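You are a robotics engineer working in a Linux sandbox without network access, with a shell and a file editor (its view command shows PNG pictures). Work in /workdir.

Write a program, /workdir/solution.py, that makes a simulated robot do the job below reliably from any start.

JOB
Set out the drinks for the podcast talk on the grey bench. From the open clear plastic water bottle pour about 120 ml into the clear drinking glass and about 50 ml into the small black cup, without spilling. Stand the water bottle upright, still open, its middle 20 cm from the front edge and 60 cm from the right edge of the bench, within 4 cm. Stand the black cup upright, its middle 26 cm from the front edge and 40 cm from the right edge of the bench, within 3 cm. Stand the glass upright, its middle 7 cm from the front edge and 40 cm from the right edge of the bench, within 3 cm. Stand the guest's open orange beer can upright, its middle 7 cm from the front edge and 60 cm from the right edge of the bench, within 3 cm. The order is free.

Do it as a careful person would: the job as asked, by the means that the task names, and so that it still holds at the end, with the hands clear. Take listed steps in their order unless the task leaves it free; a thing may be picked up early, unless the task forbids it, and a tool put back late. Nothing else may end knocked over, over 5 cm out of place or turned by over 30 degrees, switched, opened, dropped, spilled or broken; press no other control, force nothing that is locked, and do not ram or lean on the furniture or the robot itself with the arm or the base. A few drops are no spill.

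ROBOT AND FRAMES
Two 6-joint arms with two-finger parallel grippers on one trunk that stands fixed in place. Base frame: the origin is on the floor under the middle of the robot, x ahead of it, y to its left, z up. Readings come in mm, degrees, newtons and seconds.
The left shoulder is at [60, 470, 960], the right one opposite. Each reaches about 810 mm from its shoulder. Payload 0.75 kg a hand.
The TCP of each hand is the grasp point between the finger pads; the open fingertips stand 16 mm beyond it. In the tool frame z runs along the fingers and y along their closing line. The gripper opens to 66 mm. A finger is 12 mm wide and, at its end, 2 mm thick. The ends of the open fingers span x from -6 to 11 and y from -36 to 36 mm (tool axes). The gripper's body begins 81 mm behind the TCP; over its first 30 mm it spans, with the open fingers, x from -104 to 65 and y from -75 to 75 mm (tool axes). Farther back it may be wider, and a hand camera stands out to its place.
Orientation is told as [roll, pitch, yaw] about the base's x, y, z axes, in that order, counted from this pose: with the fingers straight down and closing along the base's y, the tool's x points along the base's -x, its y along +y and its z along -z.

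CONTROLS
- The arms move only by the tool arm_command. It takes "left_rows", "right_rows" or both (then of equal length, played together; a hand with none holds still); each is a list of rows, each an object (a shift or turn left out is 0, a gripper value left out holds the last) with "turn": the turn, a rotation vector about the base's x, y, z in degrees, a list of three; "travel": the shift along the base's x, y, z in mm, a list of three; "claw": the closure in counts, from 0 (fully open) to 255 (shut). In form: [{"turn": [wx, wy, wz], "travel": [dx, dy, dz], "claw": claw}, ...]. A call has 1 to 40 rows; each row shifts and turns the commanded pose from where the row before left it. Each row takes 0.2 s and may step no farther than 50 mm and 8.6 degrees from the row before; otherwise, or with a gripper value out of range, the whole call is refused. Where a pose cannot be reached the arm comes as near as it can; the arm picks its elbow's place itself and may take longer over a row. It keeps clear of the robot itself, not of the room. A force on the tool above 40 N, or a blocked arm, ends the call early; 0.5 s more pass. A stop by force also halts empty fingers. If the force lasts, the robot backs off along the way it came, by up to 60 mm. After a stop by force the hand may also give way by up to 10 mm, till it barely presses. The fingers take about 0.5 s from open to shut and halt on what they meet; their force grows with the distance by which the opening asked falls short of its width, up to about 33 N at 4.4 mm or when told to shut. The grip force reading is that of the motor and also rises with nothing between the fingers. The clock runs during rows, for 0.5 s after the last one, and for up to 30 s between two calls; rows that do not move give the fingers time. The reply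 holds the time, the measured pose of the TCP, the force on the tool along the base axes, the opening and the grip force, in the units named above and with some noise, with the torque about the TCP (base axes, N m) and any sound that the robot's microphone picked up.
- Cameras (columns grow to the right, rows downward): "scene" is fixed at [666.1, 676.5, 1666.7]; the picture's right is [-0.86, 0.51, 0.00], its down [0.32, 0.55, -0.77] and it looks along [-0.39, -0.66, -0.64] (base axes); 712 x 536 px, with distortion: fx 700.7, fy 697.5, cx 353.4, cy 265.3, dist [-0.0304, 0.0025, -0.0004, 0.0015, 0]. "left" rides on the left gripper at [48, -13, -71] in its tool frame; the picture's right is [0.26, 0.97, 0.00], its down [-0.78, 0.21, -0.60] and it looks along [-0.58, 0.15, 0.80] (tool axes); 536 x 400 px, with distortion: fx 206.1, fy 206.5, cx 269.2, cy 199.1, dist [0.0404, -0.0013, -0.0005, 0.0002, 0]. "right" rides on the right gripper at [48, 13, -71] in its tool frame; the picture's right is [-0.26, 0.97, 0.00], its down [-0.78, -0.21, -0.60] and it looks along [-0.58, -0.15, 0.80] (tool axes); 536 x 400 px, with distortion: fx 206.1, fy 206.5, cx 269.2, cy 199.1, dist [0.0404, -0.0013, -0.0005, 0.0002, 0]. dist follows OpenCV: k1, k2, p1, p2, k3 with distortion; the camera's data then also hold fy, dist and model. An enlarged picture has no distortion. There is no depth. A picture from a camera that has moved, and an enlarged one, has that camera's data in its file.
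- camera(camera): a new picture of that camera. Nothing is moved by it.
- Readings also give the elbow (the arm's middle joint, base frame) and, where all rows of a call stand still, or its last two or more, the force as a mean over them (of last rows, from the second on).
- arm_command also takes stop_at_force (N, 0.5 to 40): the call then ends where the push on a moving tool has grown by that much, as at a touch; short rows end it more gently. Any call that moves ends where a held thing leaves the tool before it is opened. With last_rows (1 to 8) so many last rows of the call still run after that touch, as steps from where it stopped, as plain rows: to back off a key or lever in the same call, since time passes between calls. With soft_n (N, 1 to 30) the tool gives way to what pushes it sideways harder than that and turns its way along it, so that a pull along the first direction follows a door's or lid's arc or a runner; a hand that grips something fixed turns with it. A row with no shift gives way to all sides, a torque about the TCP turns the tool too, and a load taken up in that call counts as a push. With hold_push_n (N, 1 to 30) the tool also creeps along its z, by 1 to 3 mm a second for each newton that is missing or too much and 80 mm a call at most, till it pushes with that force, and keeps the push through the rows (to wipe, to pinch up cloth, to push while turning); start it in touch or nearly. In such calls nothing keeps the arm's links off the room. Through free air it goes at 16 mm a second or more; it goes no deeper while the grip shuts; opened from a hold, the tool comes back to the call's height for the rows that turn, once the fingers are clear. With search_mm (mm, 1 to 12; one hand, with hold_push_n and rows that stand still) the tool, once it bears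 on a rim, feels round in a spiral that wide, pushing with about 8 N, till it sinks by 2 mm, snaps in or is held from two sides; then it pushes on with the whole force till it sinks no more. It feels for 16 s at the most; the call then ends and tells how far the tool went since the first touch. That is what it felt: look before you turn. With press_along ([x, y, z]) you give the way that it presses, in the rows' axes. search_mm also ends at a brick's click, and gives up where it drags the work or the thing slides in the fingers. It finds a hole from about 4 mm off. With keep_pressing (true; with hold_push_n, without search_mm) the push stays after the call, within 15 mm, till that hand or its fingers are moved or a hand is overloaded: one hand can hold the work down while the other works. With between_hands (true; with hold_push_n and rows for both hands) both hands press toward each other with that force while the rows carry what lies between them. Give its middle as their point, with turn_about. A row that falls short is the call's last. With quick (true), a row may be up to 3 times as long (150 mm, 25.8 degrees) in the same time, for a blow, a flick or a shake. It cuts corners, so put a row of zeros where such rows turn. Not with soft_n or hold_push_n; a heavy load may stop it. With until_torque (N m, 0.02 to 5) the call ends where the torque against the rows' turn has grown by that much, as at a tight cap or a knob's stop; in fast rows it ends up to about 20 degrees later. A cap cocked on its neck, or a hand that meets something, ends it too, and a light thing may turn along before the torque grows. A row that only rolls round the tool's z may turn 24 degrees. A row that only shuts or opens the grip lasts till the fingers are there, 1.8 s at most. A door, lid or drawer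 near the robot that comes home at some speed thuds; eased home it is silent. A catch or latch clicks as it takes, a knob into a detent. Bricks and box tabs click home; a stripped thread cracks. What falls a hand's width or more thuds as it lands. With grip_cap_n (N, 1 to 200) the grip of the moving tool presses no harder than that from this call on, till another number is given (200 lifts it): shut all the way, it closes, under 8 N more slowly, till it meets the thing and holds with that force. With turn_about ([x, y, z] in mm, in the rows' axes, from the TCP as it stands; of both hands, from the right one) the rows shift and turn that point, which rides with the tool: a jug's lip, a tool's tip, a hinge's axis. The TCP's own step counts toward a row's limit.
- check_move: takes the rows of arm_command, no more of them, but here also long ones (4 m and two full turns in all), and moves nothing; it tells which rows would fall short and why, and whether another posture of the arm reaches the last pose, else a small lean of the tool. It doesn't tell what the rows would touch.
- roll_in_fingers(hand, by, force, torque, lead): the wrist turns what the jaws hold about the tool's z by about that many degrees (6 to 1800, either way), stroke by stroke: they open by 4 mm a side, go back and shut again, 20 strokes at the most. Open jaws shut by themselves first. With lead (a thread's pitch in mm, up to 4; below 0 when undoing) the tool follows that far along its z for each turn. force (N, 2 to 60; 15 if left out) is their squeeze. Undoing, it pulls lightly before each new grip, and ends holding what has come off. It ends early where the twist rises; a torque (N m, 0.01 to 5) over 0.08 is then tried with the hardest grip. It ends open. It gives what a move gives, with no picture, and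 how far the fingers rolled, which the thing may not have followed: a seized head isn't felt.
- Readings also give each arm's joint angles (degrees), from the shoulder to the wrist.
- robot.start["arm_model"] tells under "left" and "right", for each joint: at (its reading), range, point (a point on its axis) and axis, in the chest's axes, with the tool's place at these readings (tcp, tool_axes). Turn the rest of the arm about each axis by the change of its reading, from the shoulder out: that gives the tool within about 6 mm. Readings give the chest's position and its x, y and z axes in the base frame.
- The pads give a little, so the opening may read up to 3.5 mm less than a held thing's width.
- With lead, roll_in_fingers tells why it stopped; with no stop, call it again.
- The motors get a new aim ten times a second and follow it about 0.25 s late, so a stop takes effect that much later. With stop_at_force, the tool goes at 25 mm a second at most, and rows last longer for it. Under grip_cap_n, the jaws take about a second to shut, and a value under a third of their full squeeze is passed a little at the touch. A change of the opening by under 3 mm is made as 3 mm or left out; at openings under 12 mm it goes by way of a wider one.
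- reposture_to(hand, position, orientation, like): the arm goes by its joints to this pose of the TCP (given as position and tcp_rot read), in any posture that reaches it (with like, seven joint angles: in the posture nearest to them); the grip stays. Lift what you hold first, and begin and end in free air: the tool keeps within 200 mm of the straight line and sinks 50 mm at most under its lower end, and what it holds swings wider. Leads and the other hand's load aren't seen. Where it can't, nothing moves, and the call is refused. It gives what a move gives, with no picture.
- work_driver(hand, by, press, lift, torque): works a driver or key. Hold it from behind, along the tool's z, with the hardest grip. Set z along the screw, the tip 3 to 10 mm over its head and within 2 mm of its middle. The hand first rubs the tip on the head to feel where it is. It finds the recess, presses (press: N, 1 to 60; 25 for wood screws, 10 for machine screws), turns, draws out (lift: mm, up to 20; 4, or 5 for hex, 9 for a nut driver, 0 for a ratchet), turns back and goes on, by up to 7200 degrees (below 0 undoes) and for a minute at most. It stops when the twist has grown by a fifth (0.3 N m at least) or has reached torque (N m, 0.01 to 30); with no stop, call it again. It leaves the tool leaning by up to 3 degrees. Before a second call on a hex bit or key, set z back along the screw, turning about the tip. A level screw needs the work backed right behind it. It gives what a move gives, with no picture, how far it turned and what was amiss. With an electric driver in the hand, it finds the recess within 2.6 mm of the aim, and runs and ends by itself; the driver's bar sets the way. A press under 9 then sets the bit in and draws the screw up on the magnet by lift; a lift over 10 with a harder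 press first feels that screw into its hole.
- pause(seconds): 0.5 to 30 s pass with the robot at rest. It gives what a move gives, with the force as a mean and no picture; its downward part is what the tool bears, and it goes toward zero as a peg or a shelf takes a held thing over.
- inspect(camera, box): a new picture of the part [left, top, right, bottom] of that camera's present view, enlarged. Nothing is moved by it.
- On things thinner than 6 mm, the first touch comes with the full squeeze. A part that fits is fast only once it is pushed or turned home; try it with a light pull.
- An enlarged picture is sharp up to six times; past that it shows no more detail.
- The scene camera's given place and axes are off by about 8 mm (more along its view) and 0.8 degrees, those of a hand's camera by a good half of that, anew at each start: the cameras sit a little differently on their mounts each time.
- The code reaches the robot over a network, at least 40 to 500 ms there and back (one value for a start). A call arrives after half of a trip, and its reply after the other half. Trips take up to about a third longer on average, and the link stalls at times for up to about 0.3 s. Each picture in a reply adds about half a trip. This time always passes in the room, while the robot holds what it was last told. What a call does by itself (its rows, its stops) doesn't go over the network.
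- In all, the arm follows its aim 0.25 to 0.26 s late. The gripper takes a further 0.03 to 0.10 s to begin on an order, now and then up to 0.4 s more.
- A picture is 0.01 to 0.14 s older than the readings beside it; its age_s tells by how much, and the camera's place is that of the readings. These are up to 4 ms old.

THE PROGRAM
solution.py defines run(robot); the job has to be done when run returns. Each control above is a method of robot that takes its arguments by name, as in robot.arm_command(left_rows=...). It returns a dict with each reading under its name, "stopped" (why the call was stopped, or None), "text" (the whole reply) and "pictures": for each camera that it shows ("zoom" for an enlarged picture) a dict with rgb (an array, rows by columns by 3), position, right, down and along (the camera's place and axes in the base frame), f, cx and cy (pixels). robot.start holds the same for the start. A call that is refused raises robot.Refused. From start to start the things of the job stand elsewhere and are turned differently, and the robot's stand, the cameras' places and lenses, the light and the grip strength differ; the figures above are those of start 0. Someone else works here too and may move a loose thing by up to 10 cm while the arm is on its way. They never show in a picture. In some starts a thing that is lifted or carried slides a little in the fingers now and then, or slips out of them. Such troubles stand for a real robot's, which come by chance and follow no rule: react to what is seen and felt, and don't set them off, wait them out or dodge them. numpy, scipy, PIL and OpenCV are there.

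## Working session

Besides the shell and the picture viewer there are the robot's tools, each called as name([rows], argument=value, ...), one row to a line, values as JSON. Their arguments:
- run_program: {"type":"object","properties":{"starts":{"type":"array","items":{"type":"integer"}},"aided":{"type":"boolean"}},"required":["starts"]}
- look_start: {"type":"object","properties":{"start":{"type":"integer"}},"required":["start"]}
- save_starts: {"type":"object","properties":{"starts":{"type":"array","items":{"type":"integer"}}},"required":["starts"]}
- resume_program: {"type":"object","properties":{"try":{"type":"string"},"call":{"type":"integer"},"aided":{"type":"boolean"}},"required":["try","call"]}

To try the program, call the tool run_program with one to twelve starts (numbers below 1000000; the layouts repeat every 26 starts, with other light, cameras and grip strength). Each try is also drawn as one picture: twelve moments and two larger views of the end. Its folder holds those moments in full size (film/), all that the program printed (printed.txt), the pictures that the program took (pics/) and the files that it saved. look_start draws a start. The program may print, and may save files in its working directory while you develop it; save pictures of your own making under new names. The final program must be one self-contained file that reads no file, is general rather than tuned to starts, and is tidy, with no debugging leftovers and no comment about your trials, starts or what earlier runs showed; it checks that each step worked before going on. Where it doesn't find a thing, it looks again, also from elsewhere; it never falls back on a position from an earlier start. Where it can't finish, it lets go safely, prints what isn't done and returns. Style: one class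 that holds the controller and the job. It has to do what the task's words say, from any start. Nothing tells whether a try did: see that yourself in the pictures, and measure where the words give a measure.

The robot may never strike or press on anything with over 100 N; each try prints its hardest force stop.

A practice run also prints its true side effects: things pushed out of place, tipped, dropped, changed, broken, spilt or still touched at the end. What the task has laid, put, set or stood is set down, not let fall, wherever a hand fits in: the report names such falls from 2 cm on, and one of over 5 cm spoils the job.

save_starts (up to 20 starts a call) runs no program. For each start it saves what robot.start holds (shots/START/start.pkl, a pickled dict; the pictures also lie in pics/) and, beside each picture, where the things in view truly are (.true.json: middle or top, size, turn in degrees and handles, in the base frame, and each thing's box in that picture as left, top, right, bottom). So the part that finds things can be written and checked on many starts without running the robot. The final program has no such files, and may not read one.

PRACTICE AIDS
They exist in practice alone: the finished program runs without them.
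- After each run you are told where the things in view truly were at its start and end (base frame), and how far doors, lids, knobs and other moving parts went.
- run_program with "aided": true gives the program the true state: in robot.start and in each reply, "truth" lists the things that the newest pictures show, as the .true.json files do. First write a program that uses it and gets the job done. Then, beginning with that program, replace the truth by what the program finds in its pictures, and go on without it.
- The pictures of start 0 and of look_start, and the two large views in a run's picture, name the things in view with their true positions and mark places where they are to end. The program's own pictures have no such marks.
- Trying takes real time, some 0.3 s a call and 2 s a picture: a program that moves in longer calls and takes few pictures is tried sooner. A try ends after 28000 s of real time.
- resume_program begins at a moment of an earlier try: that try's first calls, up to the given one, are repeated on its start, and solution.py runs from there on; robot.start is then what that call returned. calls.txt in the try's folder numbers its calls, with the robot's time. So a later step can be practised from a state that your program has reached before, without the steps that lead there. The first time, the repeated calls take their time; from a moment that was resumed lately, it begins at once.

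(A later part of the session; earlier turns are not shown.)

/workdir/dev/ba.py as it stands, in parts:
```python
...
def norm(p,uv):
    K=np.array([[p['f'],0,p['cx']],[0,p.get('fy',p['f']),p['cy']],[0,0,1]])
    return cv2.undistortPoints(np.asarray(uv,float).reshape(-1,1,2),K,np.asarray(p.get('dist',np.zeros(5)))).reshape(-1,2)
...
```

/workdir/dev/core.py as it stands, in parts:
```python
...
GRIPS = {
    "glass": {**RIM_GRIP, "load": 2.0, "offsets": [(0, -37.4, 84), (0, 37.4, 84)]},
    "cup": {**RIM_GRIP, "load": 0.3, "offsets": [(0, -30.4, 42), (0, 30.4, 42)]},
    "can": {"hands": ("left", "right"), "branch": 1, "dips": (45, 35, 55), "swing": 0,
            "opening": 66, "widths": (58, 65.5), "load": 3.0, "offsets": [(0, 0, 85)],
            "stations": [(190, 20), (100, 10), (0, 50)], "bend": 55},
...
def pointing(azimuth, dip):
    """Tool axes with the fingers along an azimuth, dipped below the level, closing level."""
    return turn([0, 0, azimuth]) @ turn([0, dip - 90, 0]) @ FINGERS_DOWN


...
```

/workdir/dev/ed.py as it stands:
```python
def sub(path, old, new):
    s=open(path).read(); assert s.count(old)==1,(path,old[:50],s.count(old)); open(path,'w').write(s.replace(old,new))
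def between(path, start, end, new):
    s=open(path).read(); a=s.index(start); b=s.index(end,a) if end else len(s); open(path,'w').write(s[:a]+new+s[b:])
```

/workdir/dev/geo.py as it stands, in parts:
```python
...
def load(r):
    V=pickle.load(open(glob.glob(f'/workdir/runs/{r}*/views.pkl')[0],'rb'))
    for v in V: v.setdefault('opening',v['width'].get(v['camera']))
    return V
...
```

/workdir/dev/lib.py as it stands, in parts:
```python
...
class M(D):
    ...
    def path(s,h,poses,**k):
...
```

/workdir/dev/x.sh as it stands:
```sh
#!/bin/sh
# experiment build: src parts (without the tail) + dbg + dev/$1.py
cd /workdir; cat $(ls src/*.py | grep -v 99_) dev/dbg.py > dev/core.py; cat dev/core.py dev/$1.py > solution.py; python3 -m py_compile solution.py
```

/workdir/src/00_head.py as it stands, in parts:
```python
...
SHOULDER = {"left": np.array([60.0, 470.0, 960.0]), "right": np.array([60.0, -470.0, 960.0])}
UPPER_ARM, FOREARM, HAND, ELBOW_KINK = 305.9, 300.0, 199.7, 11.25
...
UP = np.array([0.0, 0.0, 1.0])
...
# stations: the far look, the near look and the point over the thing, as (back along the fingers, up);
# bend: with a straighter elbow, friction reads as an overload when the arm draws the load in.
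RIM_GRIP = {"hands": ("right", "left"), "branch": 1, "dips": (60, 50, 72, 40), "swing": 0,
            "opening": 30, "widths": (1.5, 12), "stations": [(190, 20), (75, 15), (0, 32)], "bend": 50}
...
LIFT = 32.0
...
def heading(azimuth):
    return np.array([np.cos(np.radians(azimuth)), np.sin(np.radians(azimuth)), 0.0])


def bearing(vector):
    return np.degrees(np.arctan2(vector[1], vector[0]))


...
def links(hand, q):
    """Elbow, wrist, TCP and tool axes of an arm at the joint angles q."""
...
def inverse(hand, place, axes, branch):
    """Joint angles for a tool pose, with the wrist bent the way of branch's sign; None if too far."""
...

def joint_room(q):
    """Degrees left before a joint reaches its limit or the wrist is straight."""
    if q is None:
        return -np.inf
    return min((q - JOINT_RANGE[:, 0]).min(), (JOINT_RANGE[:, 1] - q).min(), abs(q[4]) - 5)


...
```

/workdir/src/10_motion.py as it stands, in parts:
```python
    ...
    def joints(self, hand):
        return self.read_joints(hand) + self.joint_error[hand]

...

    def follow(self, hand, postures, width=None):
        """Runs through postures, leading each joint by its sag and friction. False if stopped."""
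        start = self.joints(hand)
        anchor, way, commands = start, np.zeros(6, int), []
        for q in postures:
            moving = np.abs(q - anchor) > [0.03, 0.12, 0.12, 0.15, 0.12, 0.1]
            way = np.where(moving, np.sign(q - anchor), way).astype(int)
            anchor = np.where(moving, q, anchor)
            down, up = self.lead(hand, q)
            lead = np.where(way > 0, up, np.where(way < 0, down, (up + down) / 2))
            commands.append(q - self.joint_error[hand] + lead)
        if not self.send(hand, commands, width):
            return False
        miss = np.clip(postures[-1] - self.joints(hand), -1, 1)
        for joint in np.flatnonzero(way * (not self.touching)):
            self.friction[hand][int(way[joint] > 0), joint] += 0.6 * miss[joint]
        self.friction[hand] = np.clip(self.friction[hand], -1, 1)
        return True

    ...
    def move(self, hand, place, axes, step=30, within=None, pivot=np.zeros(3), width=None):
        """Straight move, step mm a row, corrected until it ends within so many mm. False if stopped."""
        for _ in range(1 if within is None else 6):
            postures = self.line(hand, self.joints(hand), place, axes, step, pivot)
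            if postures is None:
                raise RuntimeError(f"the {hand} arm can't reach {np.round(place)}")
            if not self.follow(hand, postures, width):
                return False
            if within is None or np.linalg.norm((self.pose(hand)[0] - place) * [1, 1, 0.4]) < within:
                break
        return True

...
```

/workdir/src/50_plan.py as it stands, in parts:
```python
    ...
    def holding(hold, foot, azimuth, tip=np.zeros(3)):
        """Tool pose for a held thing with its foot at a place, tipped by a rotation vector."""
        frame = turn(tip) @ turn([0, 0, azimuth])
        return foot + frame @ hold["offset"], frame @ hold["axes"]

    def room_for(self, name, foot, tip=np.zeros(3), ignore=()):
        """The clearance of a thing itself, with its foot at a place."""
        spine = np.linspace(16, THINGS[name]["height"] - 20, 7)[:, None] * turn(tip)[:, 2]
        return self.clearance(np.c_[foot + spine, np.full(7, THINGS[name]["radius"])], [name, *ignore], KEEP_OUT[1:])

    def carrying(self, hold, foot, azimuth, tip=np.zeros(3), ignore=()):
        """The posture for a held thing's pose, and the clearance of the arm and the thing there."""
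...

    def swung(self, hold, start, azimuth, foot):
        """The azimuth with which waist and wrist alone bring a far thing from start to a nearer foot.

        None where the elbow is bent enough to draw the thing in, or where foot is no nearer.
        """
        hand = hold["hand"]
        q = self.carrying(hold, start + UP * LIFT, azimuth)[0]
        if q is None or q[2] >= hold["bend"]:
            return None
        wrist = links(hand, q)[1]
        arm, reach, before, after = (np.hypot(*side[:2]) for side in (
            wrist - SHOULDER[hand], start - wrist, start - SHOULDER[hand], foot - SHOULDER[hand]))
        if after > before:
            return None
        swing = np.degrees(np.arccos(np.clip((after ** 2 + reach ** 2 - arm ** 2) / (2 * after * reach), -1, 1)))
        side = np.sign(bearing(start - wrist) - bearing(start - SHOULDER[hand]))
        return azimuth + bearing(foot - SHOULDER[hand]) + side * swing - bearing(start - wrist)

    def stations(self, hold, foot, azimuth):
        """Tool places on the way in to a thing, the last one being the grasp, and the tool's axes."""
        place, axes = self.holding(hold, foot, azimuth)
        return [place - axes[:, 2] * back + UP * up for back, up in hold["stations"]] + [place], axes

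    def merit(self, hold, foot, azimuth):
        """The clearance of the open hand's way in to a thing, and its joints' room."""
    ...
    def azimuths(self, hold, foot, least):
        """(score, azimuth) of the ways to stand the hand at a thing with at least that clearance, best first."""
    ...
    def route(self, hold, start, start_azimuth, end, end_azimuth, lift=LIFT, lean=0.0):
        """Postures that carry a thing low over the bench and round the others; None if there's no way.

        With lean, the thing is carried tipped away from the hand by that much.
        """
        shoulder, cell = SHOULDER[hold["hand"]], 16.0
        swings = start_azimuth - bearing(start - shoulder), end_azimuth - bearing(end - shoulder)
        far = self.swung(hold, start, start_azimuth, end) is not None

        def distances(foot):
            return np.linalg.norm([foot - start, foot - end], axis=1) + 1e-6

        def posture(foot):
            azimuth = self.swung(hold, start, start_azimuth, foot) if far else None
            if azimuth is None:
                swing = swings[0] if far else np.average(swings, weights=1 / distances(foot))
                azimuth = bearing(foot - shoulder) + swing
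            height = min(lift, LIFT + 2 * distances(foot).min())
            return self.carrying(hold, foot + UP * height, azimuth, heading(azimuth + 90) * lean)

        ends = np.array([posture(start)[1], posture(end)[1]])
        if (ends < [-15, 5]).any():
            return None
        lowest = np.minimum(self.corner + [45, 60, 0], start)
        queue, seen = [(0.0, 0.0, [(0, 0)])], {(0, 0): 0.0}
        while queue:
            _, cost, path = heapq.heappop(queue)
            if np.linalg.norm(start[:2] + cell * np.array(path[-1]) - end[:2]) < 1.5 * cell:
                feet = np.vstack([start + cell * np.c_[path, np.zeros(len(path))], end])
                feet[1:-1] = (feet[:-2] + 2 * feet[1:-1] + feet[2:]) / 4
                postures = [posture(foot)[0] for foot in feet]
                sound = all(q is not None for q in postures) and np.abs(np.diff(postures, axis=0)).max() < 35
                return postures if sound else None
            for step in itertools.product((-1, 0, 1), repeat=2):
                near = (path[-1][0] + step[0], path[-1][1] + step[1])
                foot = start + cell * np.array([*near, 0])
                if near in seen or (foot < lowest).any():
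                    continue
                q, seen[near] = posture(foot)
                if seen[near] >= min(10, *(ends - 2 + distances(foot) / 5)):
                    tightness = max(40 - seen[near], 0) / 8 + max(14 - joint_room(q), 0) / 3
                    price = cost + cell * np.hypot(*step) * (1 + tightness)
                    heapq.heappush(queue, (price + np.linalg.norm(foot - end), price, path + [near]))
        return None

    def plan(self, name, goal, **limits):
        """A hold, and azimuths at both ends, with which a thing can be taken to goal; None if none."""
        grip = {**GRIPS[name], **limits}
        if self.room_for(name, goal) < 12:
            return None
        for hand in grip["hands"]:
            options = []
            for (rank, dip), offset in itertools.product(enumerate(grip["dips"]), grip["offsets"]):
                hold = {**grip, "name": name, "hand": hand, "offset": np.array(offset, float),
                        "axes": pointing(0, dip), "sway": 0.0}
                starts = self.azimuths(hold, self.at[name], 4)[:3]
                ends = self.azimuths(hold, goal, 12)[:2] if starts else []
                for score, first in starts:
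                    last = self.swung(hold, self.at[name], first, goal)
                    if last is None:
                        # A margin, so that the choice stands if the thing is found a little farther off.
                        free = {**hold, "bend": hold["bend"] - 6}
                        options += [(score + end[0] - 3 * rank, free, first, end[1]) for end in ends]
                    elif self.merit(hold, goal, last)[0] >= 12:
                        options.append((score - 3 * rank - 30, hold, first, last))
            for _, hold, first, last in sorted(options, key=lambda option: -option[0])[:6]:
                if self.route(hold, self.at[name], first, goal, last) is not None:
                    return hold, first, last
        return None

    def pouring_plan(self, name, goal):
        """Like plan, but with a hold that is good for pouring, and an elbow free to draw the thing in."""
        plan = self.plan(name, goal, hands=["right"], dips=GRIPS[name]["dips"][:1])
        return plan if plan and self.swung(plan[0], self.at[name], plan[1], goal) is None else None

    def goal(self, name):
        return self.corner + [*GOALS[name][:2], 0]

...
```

run_program(starts=[5042,5044,5068,5074], aided=true)

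```text
start 5042: the program ran to its end; ended at 260 s after 186 calls; force stops 0; side effects: water bottle is still touched; picture: runs/052_start5042/film.png
truly, at the start (base frame, mm): water bottle middle [574.0, 52.0, 1021.0], turned -153.0 degrees; glass middle [538.0, -137.0, 961.0], turned -165.0 degrees; mixing cup middle [379.0, -120.0, 940.0], turned 64.0 degrees; open beer can middle [369.0, 106.0, 972.0], turned 115.0 degrees; green spray bottle trigger middle [678.0, 524.0, 1105.0], turned to -0.0 degrees (shut 0.0, open 20.0); green spray bottle middle [648.0, 513.0, 1032.0], turned -160.0 degrees; hair dryer middle [667.0, 318.0, 942.0], turned -90.0 degrees; face towel middle [521.0, -426.0, 918.0], its own corners [[366.0, -267.0, 918.0], [363.0, -570.0, 921.0], [667.0, -578.0, 918.0], [669.0, -276.0, 918.0]], 100% lying open
truly, at the end (base frame, mm): water bottle middle [466.0, -265.0, 1053.0], turned -65.0 degrees; glass middle [361.0, -197.0, 961.0], turned -152.0 degrees; mixing cup middle [549.0, -198.0, 940.0], turned 56.0 degrees; open beer can middle [369.0, 106.0, 972.0], turned 115.0 degrees; face towel middle [521.0, -426.0, 918.0], its own corners [[366.0, -267.0, 918.0], [363.0, -570.0, 921.0], [667.0, -578.0, 918.0], [669.0, -276.0, 918.0]], 100% lying open; stock cabinet top drawer middle [541.0, -295.0, 765.0], slid to 0.0 (shut 0.0, open 430.0); towel warmer door middle [741.0, -395.0, 1062.0], turned to -0.0 degrees (shut 0.0, open 88.0); UV steriliser power key middle [748.0, -105.0, 943.0], slid to -0.0 (shut 0.0, open 2.0); lid middle [550.0, 130.0, 921.0], turned -90.0 degrees; UV steriliser door middle [741.0, 15.0, 1046.0], turned to -0.0 degrees (shut 0.0, open 88.0); towel warmer power key middle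 [748.0, -525.0, 943.0], slid to -0.0 (shut 0.0, open 2.0); towel warmer middle [860.0, -395.0, 1035.0], turned -90.0 degrees
truly, parts that move: green spray bottle trigger turns from 0 (shut) to 20 (open) degrees: -0 at the start, -0 to -0 on the way, -0 at the end; towel warmer door turns from 0 (shut) to 88 (open) degrees: -0 at the start, -0 to -0 on the way, -0 at the end; stock cabinet top drawer slides from 0 (shut) to 430 (open) mm: 0 at the start, 0 to 0 on the way, 0 at the end; UV steriliser power key slides from 0 (shut) to 2 (open) mm: -0 at the start, -0 to -0 on the way, -0 at the end; UV steriliser door turns from 0 (shut) to 88 (open) degrees: -0 at the start, -0 to -0 on the way, -0 at the end; towel warmer power key slides from 0 (shut) to 2 (open) mm: -0 at the start, -0 to -0 on the way, -0 at the end; hair dryer switch slides from 0 (shut) to 12 (open) mm: 0 at the start, 0 to 0 on the way, 0 at the end; stock cabinet second drawer slides from 0 (shut) to 430 (open) mm: 0 at the start, 0 to 0 on the way, 0 at the end

start 5044: the program ran to its end; ended at 267 s after 159 calls; force stops 0; side effects: water bottle is still touched; picture: runs/052_start5044/film.png
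truly, at the start (base frame, mm): water bottle middle [572.0, 53.0, 1021.0], turned 87.0 degrees; glass middle [508.0, -100.0, 961.0], turned 32.0 degrees; mixing cup middle [386.0, -22.0, 940.0], turned -100.0 degrees; open beer can middle [335.0, 279.0, 972.0], turned -174.0 degrees; face towel middle [521.0, -426.0, 918.0], its own corners [[366.0, -267.0, 918.0], [363.0, -570.0, 921.0], [667.0, -578.0, 918.0], [669.0, -276.0, 918.0]], 100% lying open; green spray bottle trigger middle [678.0, 524.0, 1105.0], turned to -0.0 degrees (shut 0.0, open 20.0); green spray bottle middle [647.0, 513.0, 1032.0], turned -160.0 degrees; hair dryer middle [667.0, 318.0, 942.0], turned -90.0 degrees
truly, at the end (base frame, mm): water bottle middle [469.0, -265.0, 1054.0], turned 92.0 degrees; glass middle [366.0, -200.0, 961.0], turned 38.0 degrees; mixing cup middle [552.0, -200.0, 940.0], turned -123.0 degrees; open beer can middle [335.0, 279.0, 972.0], turned -174.0 degrees; face towel middle [521.0, -426.0, 918.0], its own corners [[366.0, -267.0, 918.0], [363.0, -570.0, 921.0], [667.0, -578.0, 918.0], [669.0, -276.0, 918.0]], 100% lying open; towel warmer door middle [742.0, -395.0, 1062.0], turned to -0.0 degrees (shut 0.0, open 88.0); UV steriliser power key middle [748.0, -105.0, 943.0], slid to -0.0 (shut 0.0, open 2.0); lid middle [550.0, 130.0, 921.0], turned -90.0 degrees; UV steriliser door middle [741.0, 15.0, 1046.0], turned to -0.0 degrees (shut 0.0, open 88.0); towel warmer middle [860.0, -395.0, 1035.0], turned -90.0 degrees
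truly, parts that move: green spray bottle trigger turns from 0 (shut) to 20 (open) degrees: -0 at the start, -0 to -0 on the way, -0 at the end; towel warmer door turns from 0 (shut) to 88 (open) degrees: -0 at the start, -0 to -0 on the way, -0 at the end; UV steriliser power key slides from 0 (shut) to 2 (open) mm: -0 at the start, -0 to -0 on the way, -0 at the end; UV steriliser door turns from 0 (shut) to 88 (open) degrees: -0 at the start, -0 to -0 on the way, -0 at the end; towel warmer power key slides from 0 (shut) to 2 (open) mm: -0 at the start, -0 to -0 on the way, -0 at the end; hair dryer switch slides from 0 (shut) to 12 (open) mm: 0 at the start, 0 to 0 on the way, 0 at the end; stock cabinet top drawer slides from 0 (shut) to 430 (open) mm: 0 at the start, 0 to 0 on the way, 0 at the end

start 5068: the program ran to its end; ended at 286 s after 182 calls; force stops 0; side effects: water bottle is still touched; picture: runs/052_start5068/film.png
truly, at the start (base frame, mm): water bottle middle [574.0, 52.0, 1021.0], turned -153.0 degrees; glass middle [538.0, -137.0, 961.0], turned -165.0 degrees; mixing cup middle [379.0, -120.0, 940.0], turned 64.0 degrees; open beer can middle [369.0, 106.0, 972.0], turned 115.0 degrees; face towel middle [521.0, -426.0, 918.0], its own corners [[366.0, -267.0, 918.0], [363.0, -570.0, 921.0], [667.0, -578.0, 918.0], [669.0, -276.0, 918.0]], 100% lying open; green spray bottle trigger middle [678.0, 524.0, 1105.0], turned to -0.0 degrees (shut 0.0, open 20.0); green spray bottle middle [647.0, 513.0, 1032.0], turned -160.0 degrees; hair dryer middle [667.0, 318.0, 942.0], turned -90.0 degrees
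truly, at the end (base frame, mm): water bottle middle [471.0, -277.0, 1049.0], turned -68.0 degrees; glass middle [366.0, -205.0, 961.0], turned -170.0 degrees; mixing cup middle [554.0, -203.0, 940.0], turned 94.0 degrees; open beer can middle [369.0, 106.0, 972.0], turned 115.0 degrees; face towel middle [521.0, -426.0, 918.0], its own corners [[366.0, -267.0, 918.0], [363.0, -570.0, 921.0], [667.0, -578.0, 918.0], [669.0, -276.0, 918.0]], 100% lying open; towel warmer door middle [742.0, -395.0, 1062.0], turned to -0.0 degrees (shut 0.0, open 88.0); UV steriliser power key middle [748.0, -105.0, 943.0], slid to -0.0 (shut 0.0, open 2.0); lid middle [550.0, 130.0, 921.0], turned -90.0 degrees; UV steriliser door middle [741.0, 15.0, 1046.0], turned to -0.0 degrees (shut 0.0, open 88.0); towel warmer middle [860.0, -395.0, 1035.0], turned -90.0 degrees
truly, parts that move: green spray bottle trigger turns from 0 (shut) to 20 (open) degrees: -0 at the start, -0 to -0 on the way, -0 at the end; towel warmer door turns from 0 (shut) to 88 (open) degrees: -0 at the start, -0 to -0 on the way, -0 at the end; UV steriliser power key slides from 0 (shut) to 2 (open) mm: -0 at the start, -0 to -0 on the way, -0 at the end; UV steriliser door turns from 0 (shut) to 88 (open) degrees: -0 at the start, -0 to -0 on the way, -0 at the end; towel warmer power key slides from 0 (shut) to 2 (open) mm: -0 at the start, -0 to -0 on the way, -0 at the end; hair dryer switch slides from 0 (shut) to 12 (open) mm: 0 at the start, 0 to 0 on the way, 0 at the end; stock cabinet top drawer slides from 0 (shut) to 430 (open) mm: 0 at the start, 0 to 0 on the way, 0 at the end; stock cabinet second drawer slides from 0 (shut) to 430 (open) mm: 0 at the start, 0 to 0 on the way, 0 at the end

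start 5074: the program ran to its end; ended at 255 s after 185 calls; force stops 0; side effects: water bottle is still touched; picture: runs/052_start5074/film.png
truly, at the start (base frame, mm): water bottle middle [622.0, 48.0, 1021.0], turned -151.0 degrees; glass middle [569.0, -159.0, 961.0], turned 9.0 degrees; mixing cup middle [402.0, -166.0, 940.0], turned 85.0 degrees; work bench top [660.0, 300.0, 915.0], turned -90.0 degrees; open beer can middle [408.0, 256.0, 972.0], turned 44.0 degrees; green spray bottle trigger middle [678.0, 524.0, 1105.0], turned to -0.0 degrees (shut 0.0, open 20.0); green spray bottle middle [647.0, 513.0, 1032.0], turned -160.0 degrees; hair dryer middle [667.0, 318.0, 942.0], turned -90.0 degrees; face towel middle [521.0, -426.0, 918.0], its own corners [[366.0, -267.0, 918.0], [363.0, -570.0, 921.0], [667.0, -578.0, 918.0], [669.0, -276.0, 918.0]], 100% lying open
truly, at the end (base frame, mm): water bottle middle [460.0, -262.0, 1053.0], turned -75.0 degrees; glass middle [356.0, -194.0, 961.0], turned 22.0 degrees; mixing cup middle [545.0, -197.0, 940.0], turned 129.0 degrees; work bench top [660.0, 300.0, 915.0], turned -90.0 degrees; open beer can middle [408.0, 256.0, 972.0], turned 44.0 degrees; face towel middle [521.0, -426.0, 918.0], its own corners [[366.0, -267.0, 918.0], [363.0, -570.0, 921.0], [667.0, -578.0, 918.0], [669.0, -276.0, 918.0]], 100% lying open; towel warmer door middle [742.0, -395.0, 1062.0], turned to -0.0 degrees (shut 0.0, open 88.0); lid middle [550.0, 130.0, 921.0], turned -90.0 degrees; UV steriliser power key middle [748.0, -105.0, 943.0], slid to -0.0 (shut 0.0, open 2.0); UV steriliser door middle [741.0, 15.0, 1046.0], turned to -0.0 degrees (shut 0.0, open 88.0); towel warmer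 middle [860.0, -395.0, 1035.0], turned -90.0 degrees
truly, parts that move: green spray bottle trigger turns from 0 (shut) to 20 (open) degrees: -0 at the start, -0 to -0 on the way, -0 at the end; towel warmer door turns from 0 (shut) to 88 (open) degrees: -0 at the start, -0 to -0 on the way, -0 at the end; UV steriliser power key slides from 0 (shut) to 2 (open) mm: -0 at the start, -0 to -0 on the way, -0 at the end; UV steriliser door turns from 0 (shut) to 88 (open) degrees: -0 at the start, -0 to -0 on the way, -0 at the end; towel warmer power key slides from 0 (shut) to 2 (open) mm: -0 at the start, -0 to -0 on the way, -0 at the end; hair dryer switch slides from 0 (shut) to 12 (open) mm: 0 at the start, 0 to 0 on the way, 0 at the end; stock cabinet top drawer slides from 0 (shut) to 430 (open) mm: 0 at the start, 0 to 0 on the way, 0 at the end; stock cabinet second drawer slides from 0 (shut) to 430 (open) mm: 0 at the start, 0 to 0 on the way, 0 at the end
```

```bash
cd /workdir; for r in runs/052*; do echo $r; grep -B1 -A1 "SEND" $r/log.txt | grep -v "^--" | grep -v "truth\|fit v" | cut -c1-170 | head -32; done
```

```text
runs/052_start5042
LABEL v 62 [-0.2 -0.2  3.8] off [ 3.  -0.6 83.1] err [-2.7 -1.4  3.8]
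   SEND 3 from [46.29, 60.52] cmd [-0.26, -0.14] got [0.1, 0.07] F [-2.9, -3.5, 5.8]
#148 grip r 0 -> 58.2 24.6 [ 573.    53.2 1000.2]
   SEND 7 from [46.39, 60.58] cmd [-2.23, -8.82] got [-0.04, -7.86] F [-8.9, -7.6, -3.2]
#149 t199.5 move r 1 [ 579.2   58.6 1033.8] miss [ 1.1  0.9 11. ] [ 0.5 -0.8  0.3] q [ 40.  46.  53. -92. -20.  88.] w 58.2 F12
   SEND 7 from [46.34, 52.72] cmd [1.12, -2.56] got [2.5, -2.32] F [-29.0, -15.4, -4.7]
   SEND 2 from [48.84, 50.4] cmd [-2.09, -1.26] got [-0.0, -1.61] F [1.7, 0.0, -1.6]
#153 t205.8 move r 1 [ 501.3    8.5 1027. ] miss [ 0.4  1.2 10.6] [ 0.9 -0.1  0. ] q [ 31.  49.  49. -98. -71.  85.] w 58.2 F2
   SEND 8 from [48.84, 48.8] cmd [0.63, 1.82] got [1.53, 2.17] F [6.5, 2.2, 1.7]
#154 t208.0 move r 1 [ 501.8   11.  1007. ] miss [0.4 0.8 3.6] [ 0.7 -0.4 -0.2] q [ 31.  50.  51. -97. -70.  81.] w 58.2 F7
   SEND 7 from [50.37, 50.96] cmd [0.14, 0.75] got [0.75, 0.54] F [-19.0, -11.1, 3.6]
#155 t210.0 move r 1 [501.8  11.  992. ] miss [0.7 0.3 8.4] [ 0.6  0.  -0.1] q [ 31.  51.  52. -97. -70.  80.] w 58.2 F22
   SEND 3 from [51.13, 51.5] cmd [-0.61, 0.21] got [0.02, -0.08] F [-10.2, -5.3, -1.9]
#156 grip r 66 -> 65.9 0.1 [ 502.6   11.3 1000.6]
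runs/052_start5044
LABEL v 51 [1.1 0.4 0.4] off [ 1.2  2.2 85.9] err [-3.5 -2.1  0.4]
   SEND 3 from [45.56, 61.98] cmd [-0.3, -0.19] got [0.12, 0.14] F [-0.1, -1.6, 4.1]
#120 grip r 0 -> 58.1 32.5 [569.1  52.2 998.7]
   SEND 8 from [45.68, 62.11] cmd [-2.05, -7.99] got [-0.21, -7.05] F [-11.2, -11.1, -2.3]
#121 t199.2 move r 1 [ 575.3   58.6 1033.2] miss [-0.6  1.4  7.5] [ 0.5 -0.5  0.3] q [ 51.  45.  55.  88. -20. -85.] w 58.1 F15
   SEND 7 from [45.47, 55.07] cmd [0.51, -1.88] got [1.57, -1.28] F [-4.0, -10.1, -2.1]
   SEND 2 from [47.03, 53.78] cmd [-1.88, -1.6] got [0.1, -0.54] F [-2.1, -1.6, -5.2]
#125 t206.4 move r 1 [ 490.9    7.2 1029.9] miss [ 0.4 -0.5 -2.3] [-0.   0.1  0. ] q [ 65.  47.  53.  98. -71. -83.] w 58.1 F5
   SEND 5 from [47.14, 53.24] cmd [0.08, 1.38] got [1.0, 1.42] F [0.0, 2.9, 2.2]
#126 t208.3 move r 1 [ 491.2    6.7 1009.9] miss [0.4 0.1 1.4] [-0.  -0.1 -0. ] q [ 65.  48.  55.  97. -71. -80.] w 58.1 F3
   SEND 6 from [48.13, 54.66] cmd [0.05, 1.2] got [0.98, 0.79] F [2.1, 9.1, 4.4]
#127 t210.3 move r 1 [491.2   6.7 994.9] miss [-0.1  0.4  4.3] [ 0.1 -0.5 -0.2] q [ 65.  49.  55.  96. -71. -78.] w 58.1 F10
   SEND 3 from [49.11, 55.45] cmd [-0.94, 0.41] got [-0.06, 0.81] F [2.3, 5.4, 1.6]
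#128 grip r 66 -> 66.0 0.0 [491.1   7.3 995.2]
runs/052_start5068
LABEL v 62 [-0.4 -0.7  4.9] off [ 3.2  0.8 79.3] err [-2.1 -1.8  4.9]
   SEND 3 from [46.38, 60.56] cmd [-0.27, -0.05] got [0.19, 0.63] F [1.5, -0.5, 3.3]
#143 grip r 0 -> 58.6 21.6 [572.6  52.6 994.7]
   SEND 8 from [46.57, 61.18] cmd [-0.63, -9.1] got [-0.09, -7.21] F [-16.0, -14.5, 2.2]
#144 t218.8 move r 1 [ 579.9   58.7 1031.3] miss [0.6 0.2 4.5] [ 0.3 -0.4 -0.2] q [ 40.  46.  54. -89. -19.  86.] w 58.6 F21
   SEND 7 from [46.47, 53.97] cmd [-0.1, -1.86] got [0.82, -1.14] F [-18.5, -8.2, -2.4]
   SEND 1 from [47.3, 52.83] cmd [-2.09, -0.59] got [0.07, -0.07] F [-4.0, -2.9, -4.9]
#148 t225.6 move r 1 [ 495.2    5.  1031.3] miss [-1.6  1.8  2.7] [0.3 1.2 0. ] q [ 31.  47.  53. -97. -71.  84.] w 58.6 F6
   SEND 6 from [47.37, 52.75] cmd [-0.09, 2.61] got [0.39, 3.28] F [5.6, 2.5, 2.5]
#149 t227.6 move r 1 [ 491.8    7.3 1011.3] miss [-0.5 -0.7  2.1] [ 0.5  0.5 -0.1] q [ 31.  48.  56. -95. -70.  79.] w 58.6 F6
   SEND 6 from [47.75, 56.03] cmd [0.7, 0.06] got [1.52, 0.19] F [2.9, 1.1, 1.6]
#150 t229.8 move r 1 [491.8   7.3 996.3] miss [-0.4  0.7 -1.2] [-0.1 -0.1  0.2] q [ 31.  49.  56. -95. -70.  77.] w 58.6 F3
   SEND 3 from [49.28, 56.22] cmd [-0.82, -0.13] got [0.07, -0.12] F [-5.5, -2.3, -0.6]
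#151 grip r 66 -> 65.9 0.1 [491.3   8.  994.7]
runs/052_start5074
LABEL v 62 [ 3.  -0.9  2.6] off [-0.2  1.5 84. ] err [-1.8  2.1  2.6]
   SEND 3 from [39.27, 73.55] cmd [-0.21, -0.08] got [0.08, 0.17] F [-1.6, 1.7, 4.7]
#147 grip l 0 -> 58.7 31.7 [ 620.4   52.  1000.6]
   SEND 8 from [39.35, 73.72] cmd [-2.19, -8.45] got [-0.14, -6.85] F [-9.3, 6.6, -3.7]
#148 t195.7 move l 1 [ 628.1   42.5 1033.6] miss [-0.1 -2.   5.1] [-0.4 -0.4 -0.5] q [-43.  39.  67. -74. -21.  69.] w 58.7 F11
   SEND 10 from [39.21, 66.87] cmd [0.54, -2.98] got [1.56, -2.39] F [0.7, 1.2, 0.4]
   SEND 2 from [40.77, 64.49] cmd [-2.04, -1.49] got [-0.06, -0.02] F [-7.4, 10.8, -7.1]
#152 t201.8 move l 1 [ 495.1   -9.8 1028.5] miss [-0.3  0.9  1. ] [ 1.4 -0.7 -0.3] q [-63.  41.  64. -95. -60.  81.] w 58.7 F14
   SEND 6 from [40.71, 64.47] cmd [-0.07, 2.09] got [0.56, 2.54] F [0.7, -3.3, 2.8]
#153 t203.6 move l 1 [ 495.7   -6.9 1008.5] miss [1.  0.5 2.1] [ 0.2 -0.3 -0.2] q [-63.  41.  67. -93. -59.  76.] w 58.7 F4
   SEND 6 from [41.27, 67.01] cmd [0.63, 0.37] got [0.89, 0.83] F [3.4, -6.1, 6.0]
#154 t205.4 move l 1 [495.7  -6.9 993.5] miss [ 0.1 -0.1  7.3] [ 0.1 -1.  -0.2] q [-63.  42.  68. -91. -59.  73.] w 58.7 F9
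   SEND 3 from [42.16, 67.83] cmd [-0.26, -0.45] got [0.16, 0.07] F [-4.1, 9.3, 3.0]
#155 grip l 66 -> 66.0 0.0 [495.6  -5.7 998.5]
```

```bash
cd /workdir; cp -r src /tmp/src_bak8; cp /tmp/src_bak7/60_carry.py /tmp/src_bak7/50_plan.py src/; (PUSH=1 python3 dev/tq.py 'range(100,160)' > /tmp/push_old.txt 2>&1 &) ; sleep 2; cat dev/tc.py | head -20; cat dev/tp.py | head -30
```

```text
import sys,time; sys.path.insert(0,'/workdir/dev')
from geo import *
class R0: start={}
def calibrated(run,n=None):
    V=[v for v in load(run) if v['tag'].startswith('survey')][:n]; J=DrinksJob(R0()); t=time.time(); k=J.calibrate(V); J.k=k; J.dt=time.time()-t; return J,V
def cached(run):
    f=glob.glob(f'/workdir/runs/{run}*')[0]; V=load(run); J=DrinksJob(R0())
    if os.path.exists(f+'/mycal.pkl'):
        J.joint_error,J.mount_error=pickle.load(open(f+'/mycal.pkl','rb'))
        for v in V: J.correct(v)
    else: c=pickle.load(open(f+'/cal.pkl','rb')); J.joint_error,J.mount_error=c['je'],c['me']
    return J,V
import os
import sys,time; sys.path.insert(0,'/workdir/dev')
from tc import *
import truth as tr
rng=np.random.default_rng(int(os.environ.get('SEED',0)))
def world(s):
    T=tr.truth(s); o=np.nan_to_num(tr.offset(T)) if s!=9 else np.array([100,-100]); J=DrinksJob(R0()); J.corner=np.array([290+o[0],-600+o[1],BENCH])
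    J.at={n:np.r_[T[NAMES[n]]['centre'][:2],BENCH] for n in THINGS if NAMES[n] in T}; return J
if __name__=='__main__':
 for s in (map(int,sys.argv[1:]) if sys.argv[1:] else range(26)):
    J=world(s)
    if len(J.at)<4 or np.isnan(J.corner[0]): print(s,'incomplete',list(J.at),J.corner); continue
    out=f'{s} {J.corner[:2]} '; t=time.time()
    _='surv %d '%min(J.clearance(J.balls(h,a+(b-a)*k)) for h in SURVEY for P in [[np.array([0,-19,91,0,109,0.])]+[np.array(q,float) for q in SURVEY[h]]+[REST]] for a,b in zip(P,P[1:]) for k in np.linspace(0,1,10))
    try:
      for names in(['cup','glass'],'pour',['bottle'],['can']):
        if names=='pour':
          while True:
            g=J.goal('bottle'); plan=J.plan('bottle',g)
            if plan is None or J.swung(plan[0],J.at['bottle'],plan[1],g) is not None:
                n,g=J.next_move(['bottle']); h,a,b=J.plan(n,g); r=J.route(h,J.at[n],a,g,b); S=SHOULDER[h['hand']]
                out+='| PRE %s%s d%d %d/%d q3 %d-%d '%(n[:3],(g-J.corner)[:2],round(np.degrees(np.arcsin(-h['axes'][2,2]))),round(a-bearing(J.at[n]-S)),round(b-bearing(g-S)),min(q[2] for q in r),max(q[2] for q in r)); J.at[n]=g; continue
            h,a,b=plan; J.hold=h; f=J.at.pop('bottle'); out+='| B d%d q3 %d'%(round(np.degrees(np.arcsin(-h['axes'][2,2]))),J.carrying(h,f+UP*LIFT,a)[0][2])
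            for n in DRINKS:
                S=J.stances(h,n)
                for k,st in enumerate(S[:5]):
                    e=J.tipped(n,st,0)[0]-UP*LIFT
                    if J.route(h,f,a,e,st[0]): break
                else: raise RuntimeError('no stance %s %d'%(n,len(S)))
                f,a=e,st[0]; q=J.vantage(n,st); p,R=forward('left',q); eye=p+R@CAMERA_PLACE['left']-J.at[n]-UP*.8*THINGS[n]['height']
                out+=' %s #%d/%d %d/%d v%d/%d'%(n[0],k,len(S),round(st[0]-bearing(J.at[n]-SHOULDER['right'])),st[1],np.linalg.norm(eye),round(np.degrees(np.arcsin(unit(eye)[2]))))
```

```bash
cd /workdir; python3 - <<'P'
import sys; sys.path.insert(0,'dev')
from ed import *
sub('src/00_head.py','''def joint_room(q):
''','''def shoulder_held(hand, q, angle):
    """The posture with the height, bearing and tool axes of q, but with the shoulder at an angle."""
    _, wrist, _, axes = links(hand, q)
    elbow = links(hand, np.r_[q[0], angle, q[2:]])[0]
    rise = wrist[2] - elbow[2]
    wrist = elbow + heading(q[0]) * np.sqrt(FOREARM ** 2 - rise ** 2) + UP * rise
    return inverse(hand, wrist + axes[:, 2] * HAND, axes, q[4])


def joint_room(q):
''')
sub('src/00_head.py','''# bend: with a straighter elbow, friction reads as an overload when the arm draws the load in.
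''','''# bend: with a straighter elbow the loaded shoulder sticks, and its friction reads as an overload.
''')
sub('src/10_motion.py','''    def follow(self, hand, postures, width=None):
        """Runs through postures, leading each joint by its sag and friction. False if stopped."""
        start = self.joints(hand)
''','''    def stretched(self, hand):
        """Whether an arm bears a thing so far out that it has to carry it without moving its shoulder."""
        return self.load[hand] > 0 and self.hold["far"]

    def follow(self, hand, postures, width=None):
        """Runs through postures, leading each joint by its sag and friction. False if stopped."""
        start = self.joints(hand)
        if self.stretched(hand):
            postures = [shoulder_held(hand, q, start[1]) for q in postures]
''')
sub('src/10_motion.py','''range(1 if within is None else 6)''','''range(1 if within is None or self.stretched(hand) else 6)''')
between('src/50_plan.py','    def swung(','    def stations(','''    def swung(self, hold, start, azimuth, foot):
        """The azimuth with which waist and wrist alone bring a thing from start to foot; None if too far."""
        shoulder = SHOULDER[hold["hand"]]
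        place, axes = self.holding(hold, start, azimuth)
        wrist = place - axes[:, 2] * HAND
        arm, reach, after = (np.hypot(*side[:2]) for side in (wrist - shoulder, start - wrist, foot - shoulder))
        if abs(after - arm) > reach + 1:
            return None
        swing = np.degrees(np.arccos(np.clip((after ** 2 + reach ** 2 - arm ** 2) / (2 * after * reach), -1, 1)))
        side = 1 if bearing(start - wrist) > bearing(start - shoulder) else -1
        return azimuth + bearing(foot - shoulder) + side * swing - bearing(start - wrist)

''')
sub('src/50_plan.py','''        far = self.swung(hold, start, start_azimuth, end) is not None

''','''
''')
sub('src/50_plan.py','''            azimuth = self.swung(hold, start, start_azimuth, foot) if far else None
            if azimuth is None:
                swing = swings[0] if far else np.average(swings, weights=1 / distances(foot))
                azimuth = bearing(foot - shoulder) + swing
''','''            azimuth = (self.swung(hold, start, start_azimuth, foot) if hold["far"]
                       else bearing(foot - shoulder) + np.average(swings, weights=1 / distances(foot)))
            if azimuth is None:
                return None, -np.inf
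''')
sub('src/50_plan.py','''                for score, first in starts:
                    last = self.swung(hold, self.at[name], first, goal)
                    if last is None:
                        options += [(score + end[0] - 3 * rank, hold, first, end[1]) for end in ends]
                    elif self.merit(hold, goal, last)[0] >= 12:
                        options.append((score - 3 * rank - 30, hold, first, last))
''','''                inward = np.linalg.norm(goal - SHOULDER[hand]) < np.linalg.norm(self.at[name] - SHOULDER[hand])
                for score, first in starts:
                    q, last = self.carrying(hold, self.at[name] + UP * LIFT, first)[0], None
                    if q is not None and (q[2] >= hold["bend"] or not inward):
                        options += [(score + end[0] - 3 * rank, hold, first, end[1]) for end in ends]
                    elif q is not None:
                        last = self.swung(hold, self.at[name], first, goal)
                    if last is not None and self.merit(hold, goal, last)[0] >= 12:
                        options.append((score - 3 * rank - 30, {**hold, "far": True}, first, last))
''')
sub('src/50_plan.py','''"sway": 0.0}''','''"sway": 0.0, "far": False}''')
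sub('src/50_plan.py','''plan if plan and self.swung(plan[0], self.at[name], plan[1], goal) is None else None''','''plan if plan and not plan[0]["far"] else None''')
P
sleep 200; cat /tmp/push_old.txt | wc -l; grep -c FAIL /tmp/push_old.txt
```

```text
34
1
```

```bash
cd /workdir; python3 - <<'P'
import sys; sys.path.insert(0,'dev')
from ed import *
between('src/50_plan.py','    def swung(','    def stations(','''    def swung(self, hold, start, azimuth, foot):
        """The azimuth with which waist and wrist alone bring a thing from start to foot; None if too far."""
        shoulder = SHOULDER[hold["hand"]]
        place, axes = self.holding(hold, start, azimuth)
        wrist = place - axes[:, 2] * HAND
        arm, reach, after = (np.hypot(*side[:2]) for side in (wrist - shoulder, start - wrist, foot - shoulder))
        if abs(after - arm) > reach + 1:
            return None
        swing = np.degrees(np.arccos(np.clip((after ** 2 + reach ** 2 - arm ** 2) / (2 * after * reach), -1, 1)))
        return azimuth + bearing(foot - shoulder) + hold["far"] * swing - bearing(start - wrist)

''')
between('src/50_plan.py','    def plan(','    def pouring_plan(','''    def options(self, hold, goal):
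        """(score, hold, azimuth at the start, azimuth at the goal) of the ways to take a thing to goal.

        A thing that is too far out for the shoulder to draw it in is swung in by the wrist
        instead; the hold's far then is the side to which the hand swings.
        """
        start, shoulder = self.at[hold["name"]], SHOULDER[hold["hand"]]
        inward = np.linalg.norm(goal - shoulder) < np.linalg.norm(start - shoulder)
        starts = self.azimuths(hold, start, 4)[:3]
        ends = self.azimuths(hold, goal, 12)[:2] if starts else []
        for score, first in starts:
            q = self.carrying(hold, start + UP * LIFT, first)[0]
            if inward and q is not None and q[2] < hold["bend"]:
                far = {**hold, "far": 1 if bearing(start - shoulder) > q[0] else -1}
                last = self.swung(far, start, first, goal)
                if last is not None and self.merit(far, goal, last)[0] >= 12:
                    yield score - 30, far, first, last
            else:
                yield from ((score + end_score, hold, first, last) for end_score, last in ends)

    def plan(self, name, goal, **limits):
        """A hold, and azimuths at both ends, with which a thing can be taken to goal; None if none."""
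        grip = {**GRIPS[name], **limits}
        if self.room_for(name, goal) < 12:
            return None
        for hand in grip["hands"]:
            options = []
            for (rank, dip), offset in itertools.product(enumerate(grip["dips"]), grip["offsets"]):
                hold = {**grip, "name": name, "hand": hand, "offset": np.array(offset, float),
                        "axes": pointing(0, dip), "sway": 0.0, "far": 0}
                options += [(score - 3 * rank, *way) for score, *way in self.options(hold, goal)]
            for _, hold, first, last in sorted(options, key=lambda option: -option[0])[:6]:
                if self.route(hold, self.at[name], first, goal, last) is not None:
                    return hold, first, last
        return None

''')
sub('src/10_motion.py','''return self.load[hand] > 0 and self.hold["far"]''','''return self.load[hand] > 0 and self.hold["far"] != 0''')
P
sleep 120; cat /tmp/push_old.txt | wc -l; grep FAIL /tmp/push_old.txt | cut -c1-400; pgrep -f tq.py
```

```text
56
126 [ 290. -600.] push bottle| gla r d50 s-1 0 q61 >0 q61 | cup r d60 s+1 0 q96 >0 q75  FAIL there is no clear way to fetch the bottle {'bottle': [389, 604], 'glass': [331, 414], 'cup': [41, 543], 'can': [176, 806]} 3s
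145 [ 290. -700.] push bottle| cup r d60 s+1 0 q119 >[150 535]0 q98 | gla r d60 s-1 0 q89 >0 q89 | cup r d60 s+1 0 q96 >0 q87  FAIL there is no clear way to fetch the bottle {'bottle': [389, 631], 'glass': [225, 432], 'cup': [130, 380], 'can': [111, 828]} 8s
30609
```

```bash
cd /workdir; sh dev/x.sh e21; sleep 30; for s in 0 1 2 3 4 5; do SEED=$s python3 dev/tq.py '[9]' | cut -c1-300; done; sed -n '/def route/,/return None$/p' src/50_plan.py | head -5; grep -o ">[^|]*" /tmp/push_old.txt | grep -o "q[0-9]*" | sort | uniq -c | sort -k2.2n | head -30 | tr '\n' ' '
```

```text
9 [ 390. -700.] | cup r d60 s-1 0 q94 >[150 490]0 q83 | gla r d60 s-1 0 q52 >0 q52 | cup r d60 s+1 -30 q74 >0 q59 | bot r d10 s+0 -15 q86 [g 35/70 v259/20] [c 35/75 v419/39] >-15 q59 | can l d35 s+0 20 q100 >0 q53  8s
9 [ 390. -700.] | cup r d60 s-1 0 q96 >[105 535]0 q87 | gla r d60 s-1 0 q55 >0 q55 | cup r d60 s+1 0 q89 >0 q59 | bot r d10 s+0 -15 q88 [g 35/70 v259/20] [c 30/75 v459/39] >-15 q65 | can l d35 s+0 20 q99 >0 q53  8s
9 [ 390. -700.] | cup r d60 s-1 0 q94 >[105 535]0 q87 | gla r d60 s-1 0 q54 >0 q54 | cup r d60 s+1 0 q87 >0 q59 | bot r d10 s+0 -15 q88 [g 35/70 v259/20] [c 30/75 v459/39] >-15 q65 | can l d35 s+0 20 q99 >0 q53  8s
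9 [ 390. -700.] | cup r d60 s-1 0 q95 >[105 535]0 q87 | gla r d60 s-1 0 q52 >0 q52 | cup r d60 s+1 0 q87 >0 q59 | bot r d10 s+0 -15 q89 [g 35/70 v259/20] [c 30/75 v459/39] >-15 q63 | can l d35 s+0 20 q100 >0 q53  8s
9 [ 390. -700.] | cup r d60 s-1 0 q96 >[105 535]0 q87 | gla r d60 s-1 0 q54 >0 q54 | cup r d60 s+1 0 q89 >0 q59 | bot r d10 s+0 -15 q88 [g 35/70 v259/20] [c 30/75 v499/39] >-15 q65 | can l d35 s+0 20 q99 >0 q53  8s
9 [ 390. -700.] | cup r d60 s-1 0 q95 >[105 535]0 q87 | gla r d60 s-1 0 q54 >0 q54 | cup r d60 s+1 0 q86 >0 q59 | bot r d10 s+0 -15 q89 [g 35/70 v259/20] [c 30/75 v499/39] >-15 q64 | can l d35 s+0 20 q99 >0 q53  8s
    def route(self, hold, start, start_azimuth, end, end_azimuth, lift=LIFT, lean=0.0):
        """Postures that carry a thing low over the bench and round the others; None if there's no way.

        With lean, the thing is carried tipped away from the hand by that much.
        """
      1 q102       1 q103       1 q104       1 q105       1 q106       1 q111       1 q124       1 q29       1 q34       1 q35       1 q36       1 q37       1 q41       1 q43       1 q46       1 q47       1 q48       1 q50       1 q51       1 q56       1 q58       1 q68       1 q70       1 q76       1 q86       2 q52       2 q59       2 q63       2 q65       2 q74 
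```

```bash
cd /workdir; cp src/50_plan.py /tmp/50_nobound.py; (PUSH=1 python3 dev/tq.py 'range(100,160)' > /tmp/push_lock.txt 2>&1 &) ; sleep 5; python3 - <<'P'
import sys; sys.path.insert(0,'dev')
from ed import *
sub('src/50_plan.py','''        ends = np.array([posture(start)[1], posture(end)[1]])
        if (ends < [-15, 5]).any():
            return None
''','''        (first, first_room), (last, last_room) = posture(start), posture(end)
        if first_room < -15 or last_room < 5:
            return None
        ends, straightest = np.array([first_room, last_room]), min(first[2], last[2], hold["bend"]) - 10
''')
sub('src/50_plan.py','''                if seen[near] >= min(10, *(ends - 2 + distances(foot) / 5)):''','''                if seen[near] >= min(10, *(ends - 2 + distances(foot) / 5)) and q[2] > straightest:''')
P
sh dev/x.sh e21; for s in 0 1 2 3 4 5; do SEED=$s python3 dev/tq.py '[9]' | cut -c1-300; done; PUSH=1 python3 dev/tq.py 'range(100,160)' > /tmp/push_bound.txt 2>&1; for f in old lock bound; do echo $f $(wc -l < /tmp/push_$f.txt) FAIL $(grep -c FAIL /tmp/push_$f.txt) HIGH $(grep -c HIGH /tmp/push_$f.txt) NOROUTE $(grep -c NOROUTE /tmp/push_$f.txt); grep "FAIL\|NOROUTE" /tmp/push_$f.txt | cut -c1-360; done
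```

```text
9 [ 390. -700.] | cup r d60 s-1 0 q94 >[150 490]0 q83 | gla r d60 s-1 0 q52 >0 q52 | cup r d60 s+1 -30 q74 >0 q59 | bot r d10 s+0 -15 q86 [g 35/70 v259/20] [c 35/75 v419/39] >-15 q59 | can l d35 s+0 20 q100 >0 q53  8s
9 [ 390. -700.] | cup r d60 s-1 0 q96 >[105 535]0 q87 | gla r d60 s-1 0 q55 >0 q55 | cup r d60 s+1 0 q89 >0 q59 | bot r d10 s+0 -15 q88 [g 35/70 v259/20] [c 30/75 v459/39] >-15 q65 | can l d35 s+0 20 q99 >0 q53  8s
9 [ 390. -700.] | cup r d60 s-1 0 q94 >[105 535]0 q87 | gla r d60 s-1 0 q54 >0 q54 | cup r d60 s+1 0 q87 >0 q59 | bot r d10 s+0 -15 q88 [g 35/70 v259/20] [c 30/75 v459/39] >-15 q65 | can l d35 s+0 20 q99 >0 q53  9s
9 [ 390. -700.] | cup r d60 s-1 0 q95 >[105 535]0 q87 | gla r d60 s-1 0 q52 >0 q52 | cup r d60 s+1 0 q87 >0 q59 | bot r d10 s+0 -15 q89 [g 30/70 v259/20] [c 30/75 v459/39] >-15 q63 | can l d35 s+0 20 q100 >0 q53  9s
9 [ 390. -700.] | cup r d60 s-1 0 q96 >[105 535]0 q87 | gla r d60 s-1 0 q54 >0 q54 | cup r d60 s+1 0 q89 >0 q59 | bot r d10 s+0 -15 q88 [g 35/70 v259/20] [c 30/75 v499/39] >-15 q65 | can l d35 s+0 20 q99 >0 q53  8s
9 [ 390. -700.] | cup r d60 s-1 0 q95 >[105 535]0 q87 | gla r d60 s-1 0 q54 >0 q54 | cup r d60 s+1 0 q86 >0 q59 | bot r d10 s+0 -15 q89 [g 35/70 v259/20] [c 30/75 v499/39] >-15 q64 | can l d35 s+0 20 q99 >0 q53  7s
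old 60 FAIL 2 HIGH 0 NOROUTE 0
126 [ 290. -600.] push bottle| gla r d50 s-1 0 q61 >0 q61 | cup r d60 s+1 0 q96 >0 q75  FAIL there is no clear way to fetch the bottle {'bottle': [389, 604], 'glass': [331, 414], 'cup': [41, 543], 'can': [176, 806]} 3s
145 [ 290. -700.] push bottle| cup r d60 s+1 0 q119 >[150 535]0 q98 | gla r d60 s-1 0 q89 >0 q89 | cup r d60 s+1 0 q96 >0 q87  FAIL there is no clear way to fetch the bottle {'bottle': [389, 631], 'glass': [225, 432], 'cup': [130, 380], 'can': [111, 828]} 8s
lock 60 FAIL 2 HIGH 0 NOROUTE 0
126 [ 290. -600.] push bottle| gla r d50 s-1 0 q61 >0 q61 | cup r d60 s+1 0 q96 >0 q75  FAIL there is no clear way to fetch the bottle {'bottle': [389, 604], 'glass': [331, 414], 'cup': [41, 543], 'can': [176, 806]} 4s
145 [ 290. -700.] push bottle| cup r d60 s+1 0 q119 >[150 535]0 q98 | gla r d60 s-1 0 q89 >0 q89 | cup r d60 s+1 0 q96 >0 q87  FAIL there is no clear way to fetch the bottle {'bottle': [389, 631], 'glass': [225, 432], 'cup': [130, 380], 'can': [111, 828]} 8s
bound 60 FAIL 2 HIGH 0 NOROUTE 0
126 [ 290. -600.] push bottle| gla r d50 s-1 0 q61 >0 q61 | cup r d60 s+1 0 q96 >0 q75  FAIL there is no clear way to fetch the bottle {'bottle': [389, 604], 'glass': [331, 414], 'cup': [41, 543], 'can': [176, 806]} 4s
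145 [ 290. -700.] push bottle| cup r d60 s+1 0 q119 >[150 535]0 q98 | gla r d60 s-1 0 q89 >0 q89 | cup r d60 s+1 0 q96 >0 q87  FAIL there is no clear way to fetch the bottle {'bottle': [389, 631], 'glass': [225, 432], 'cup': [130, 380], 'can': [111, 828]} 8s
```

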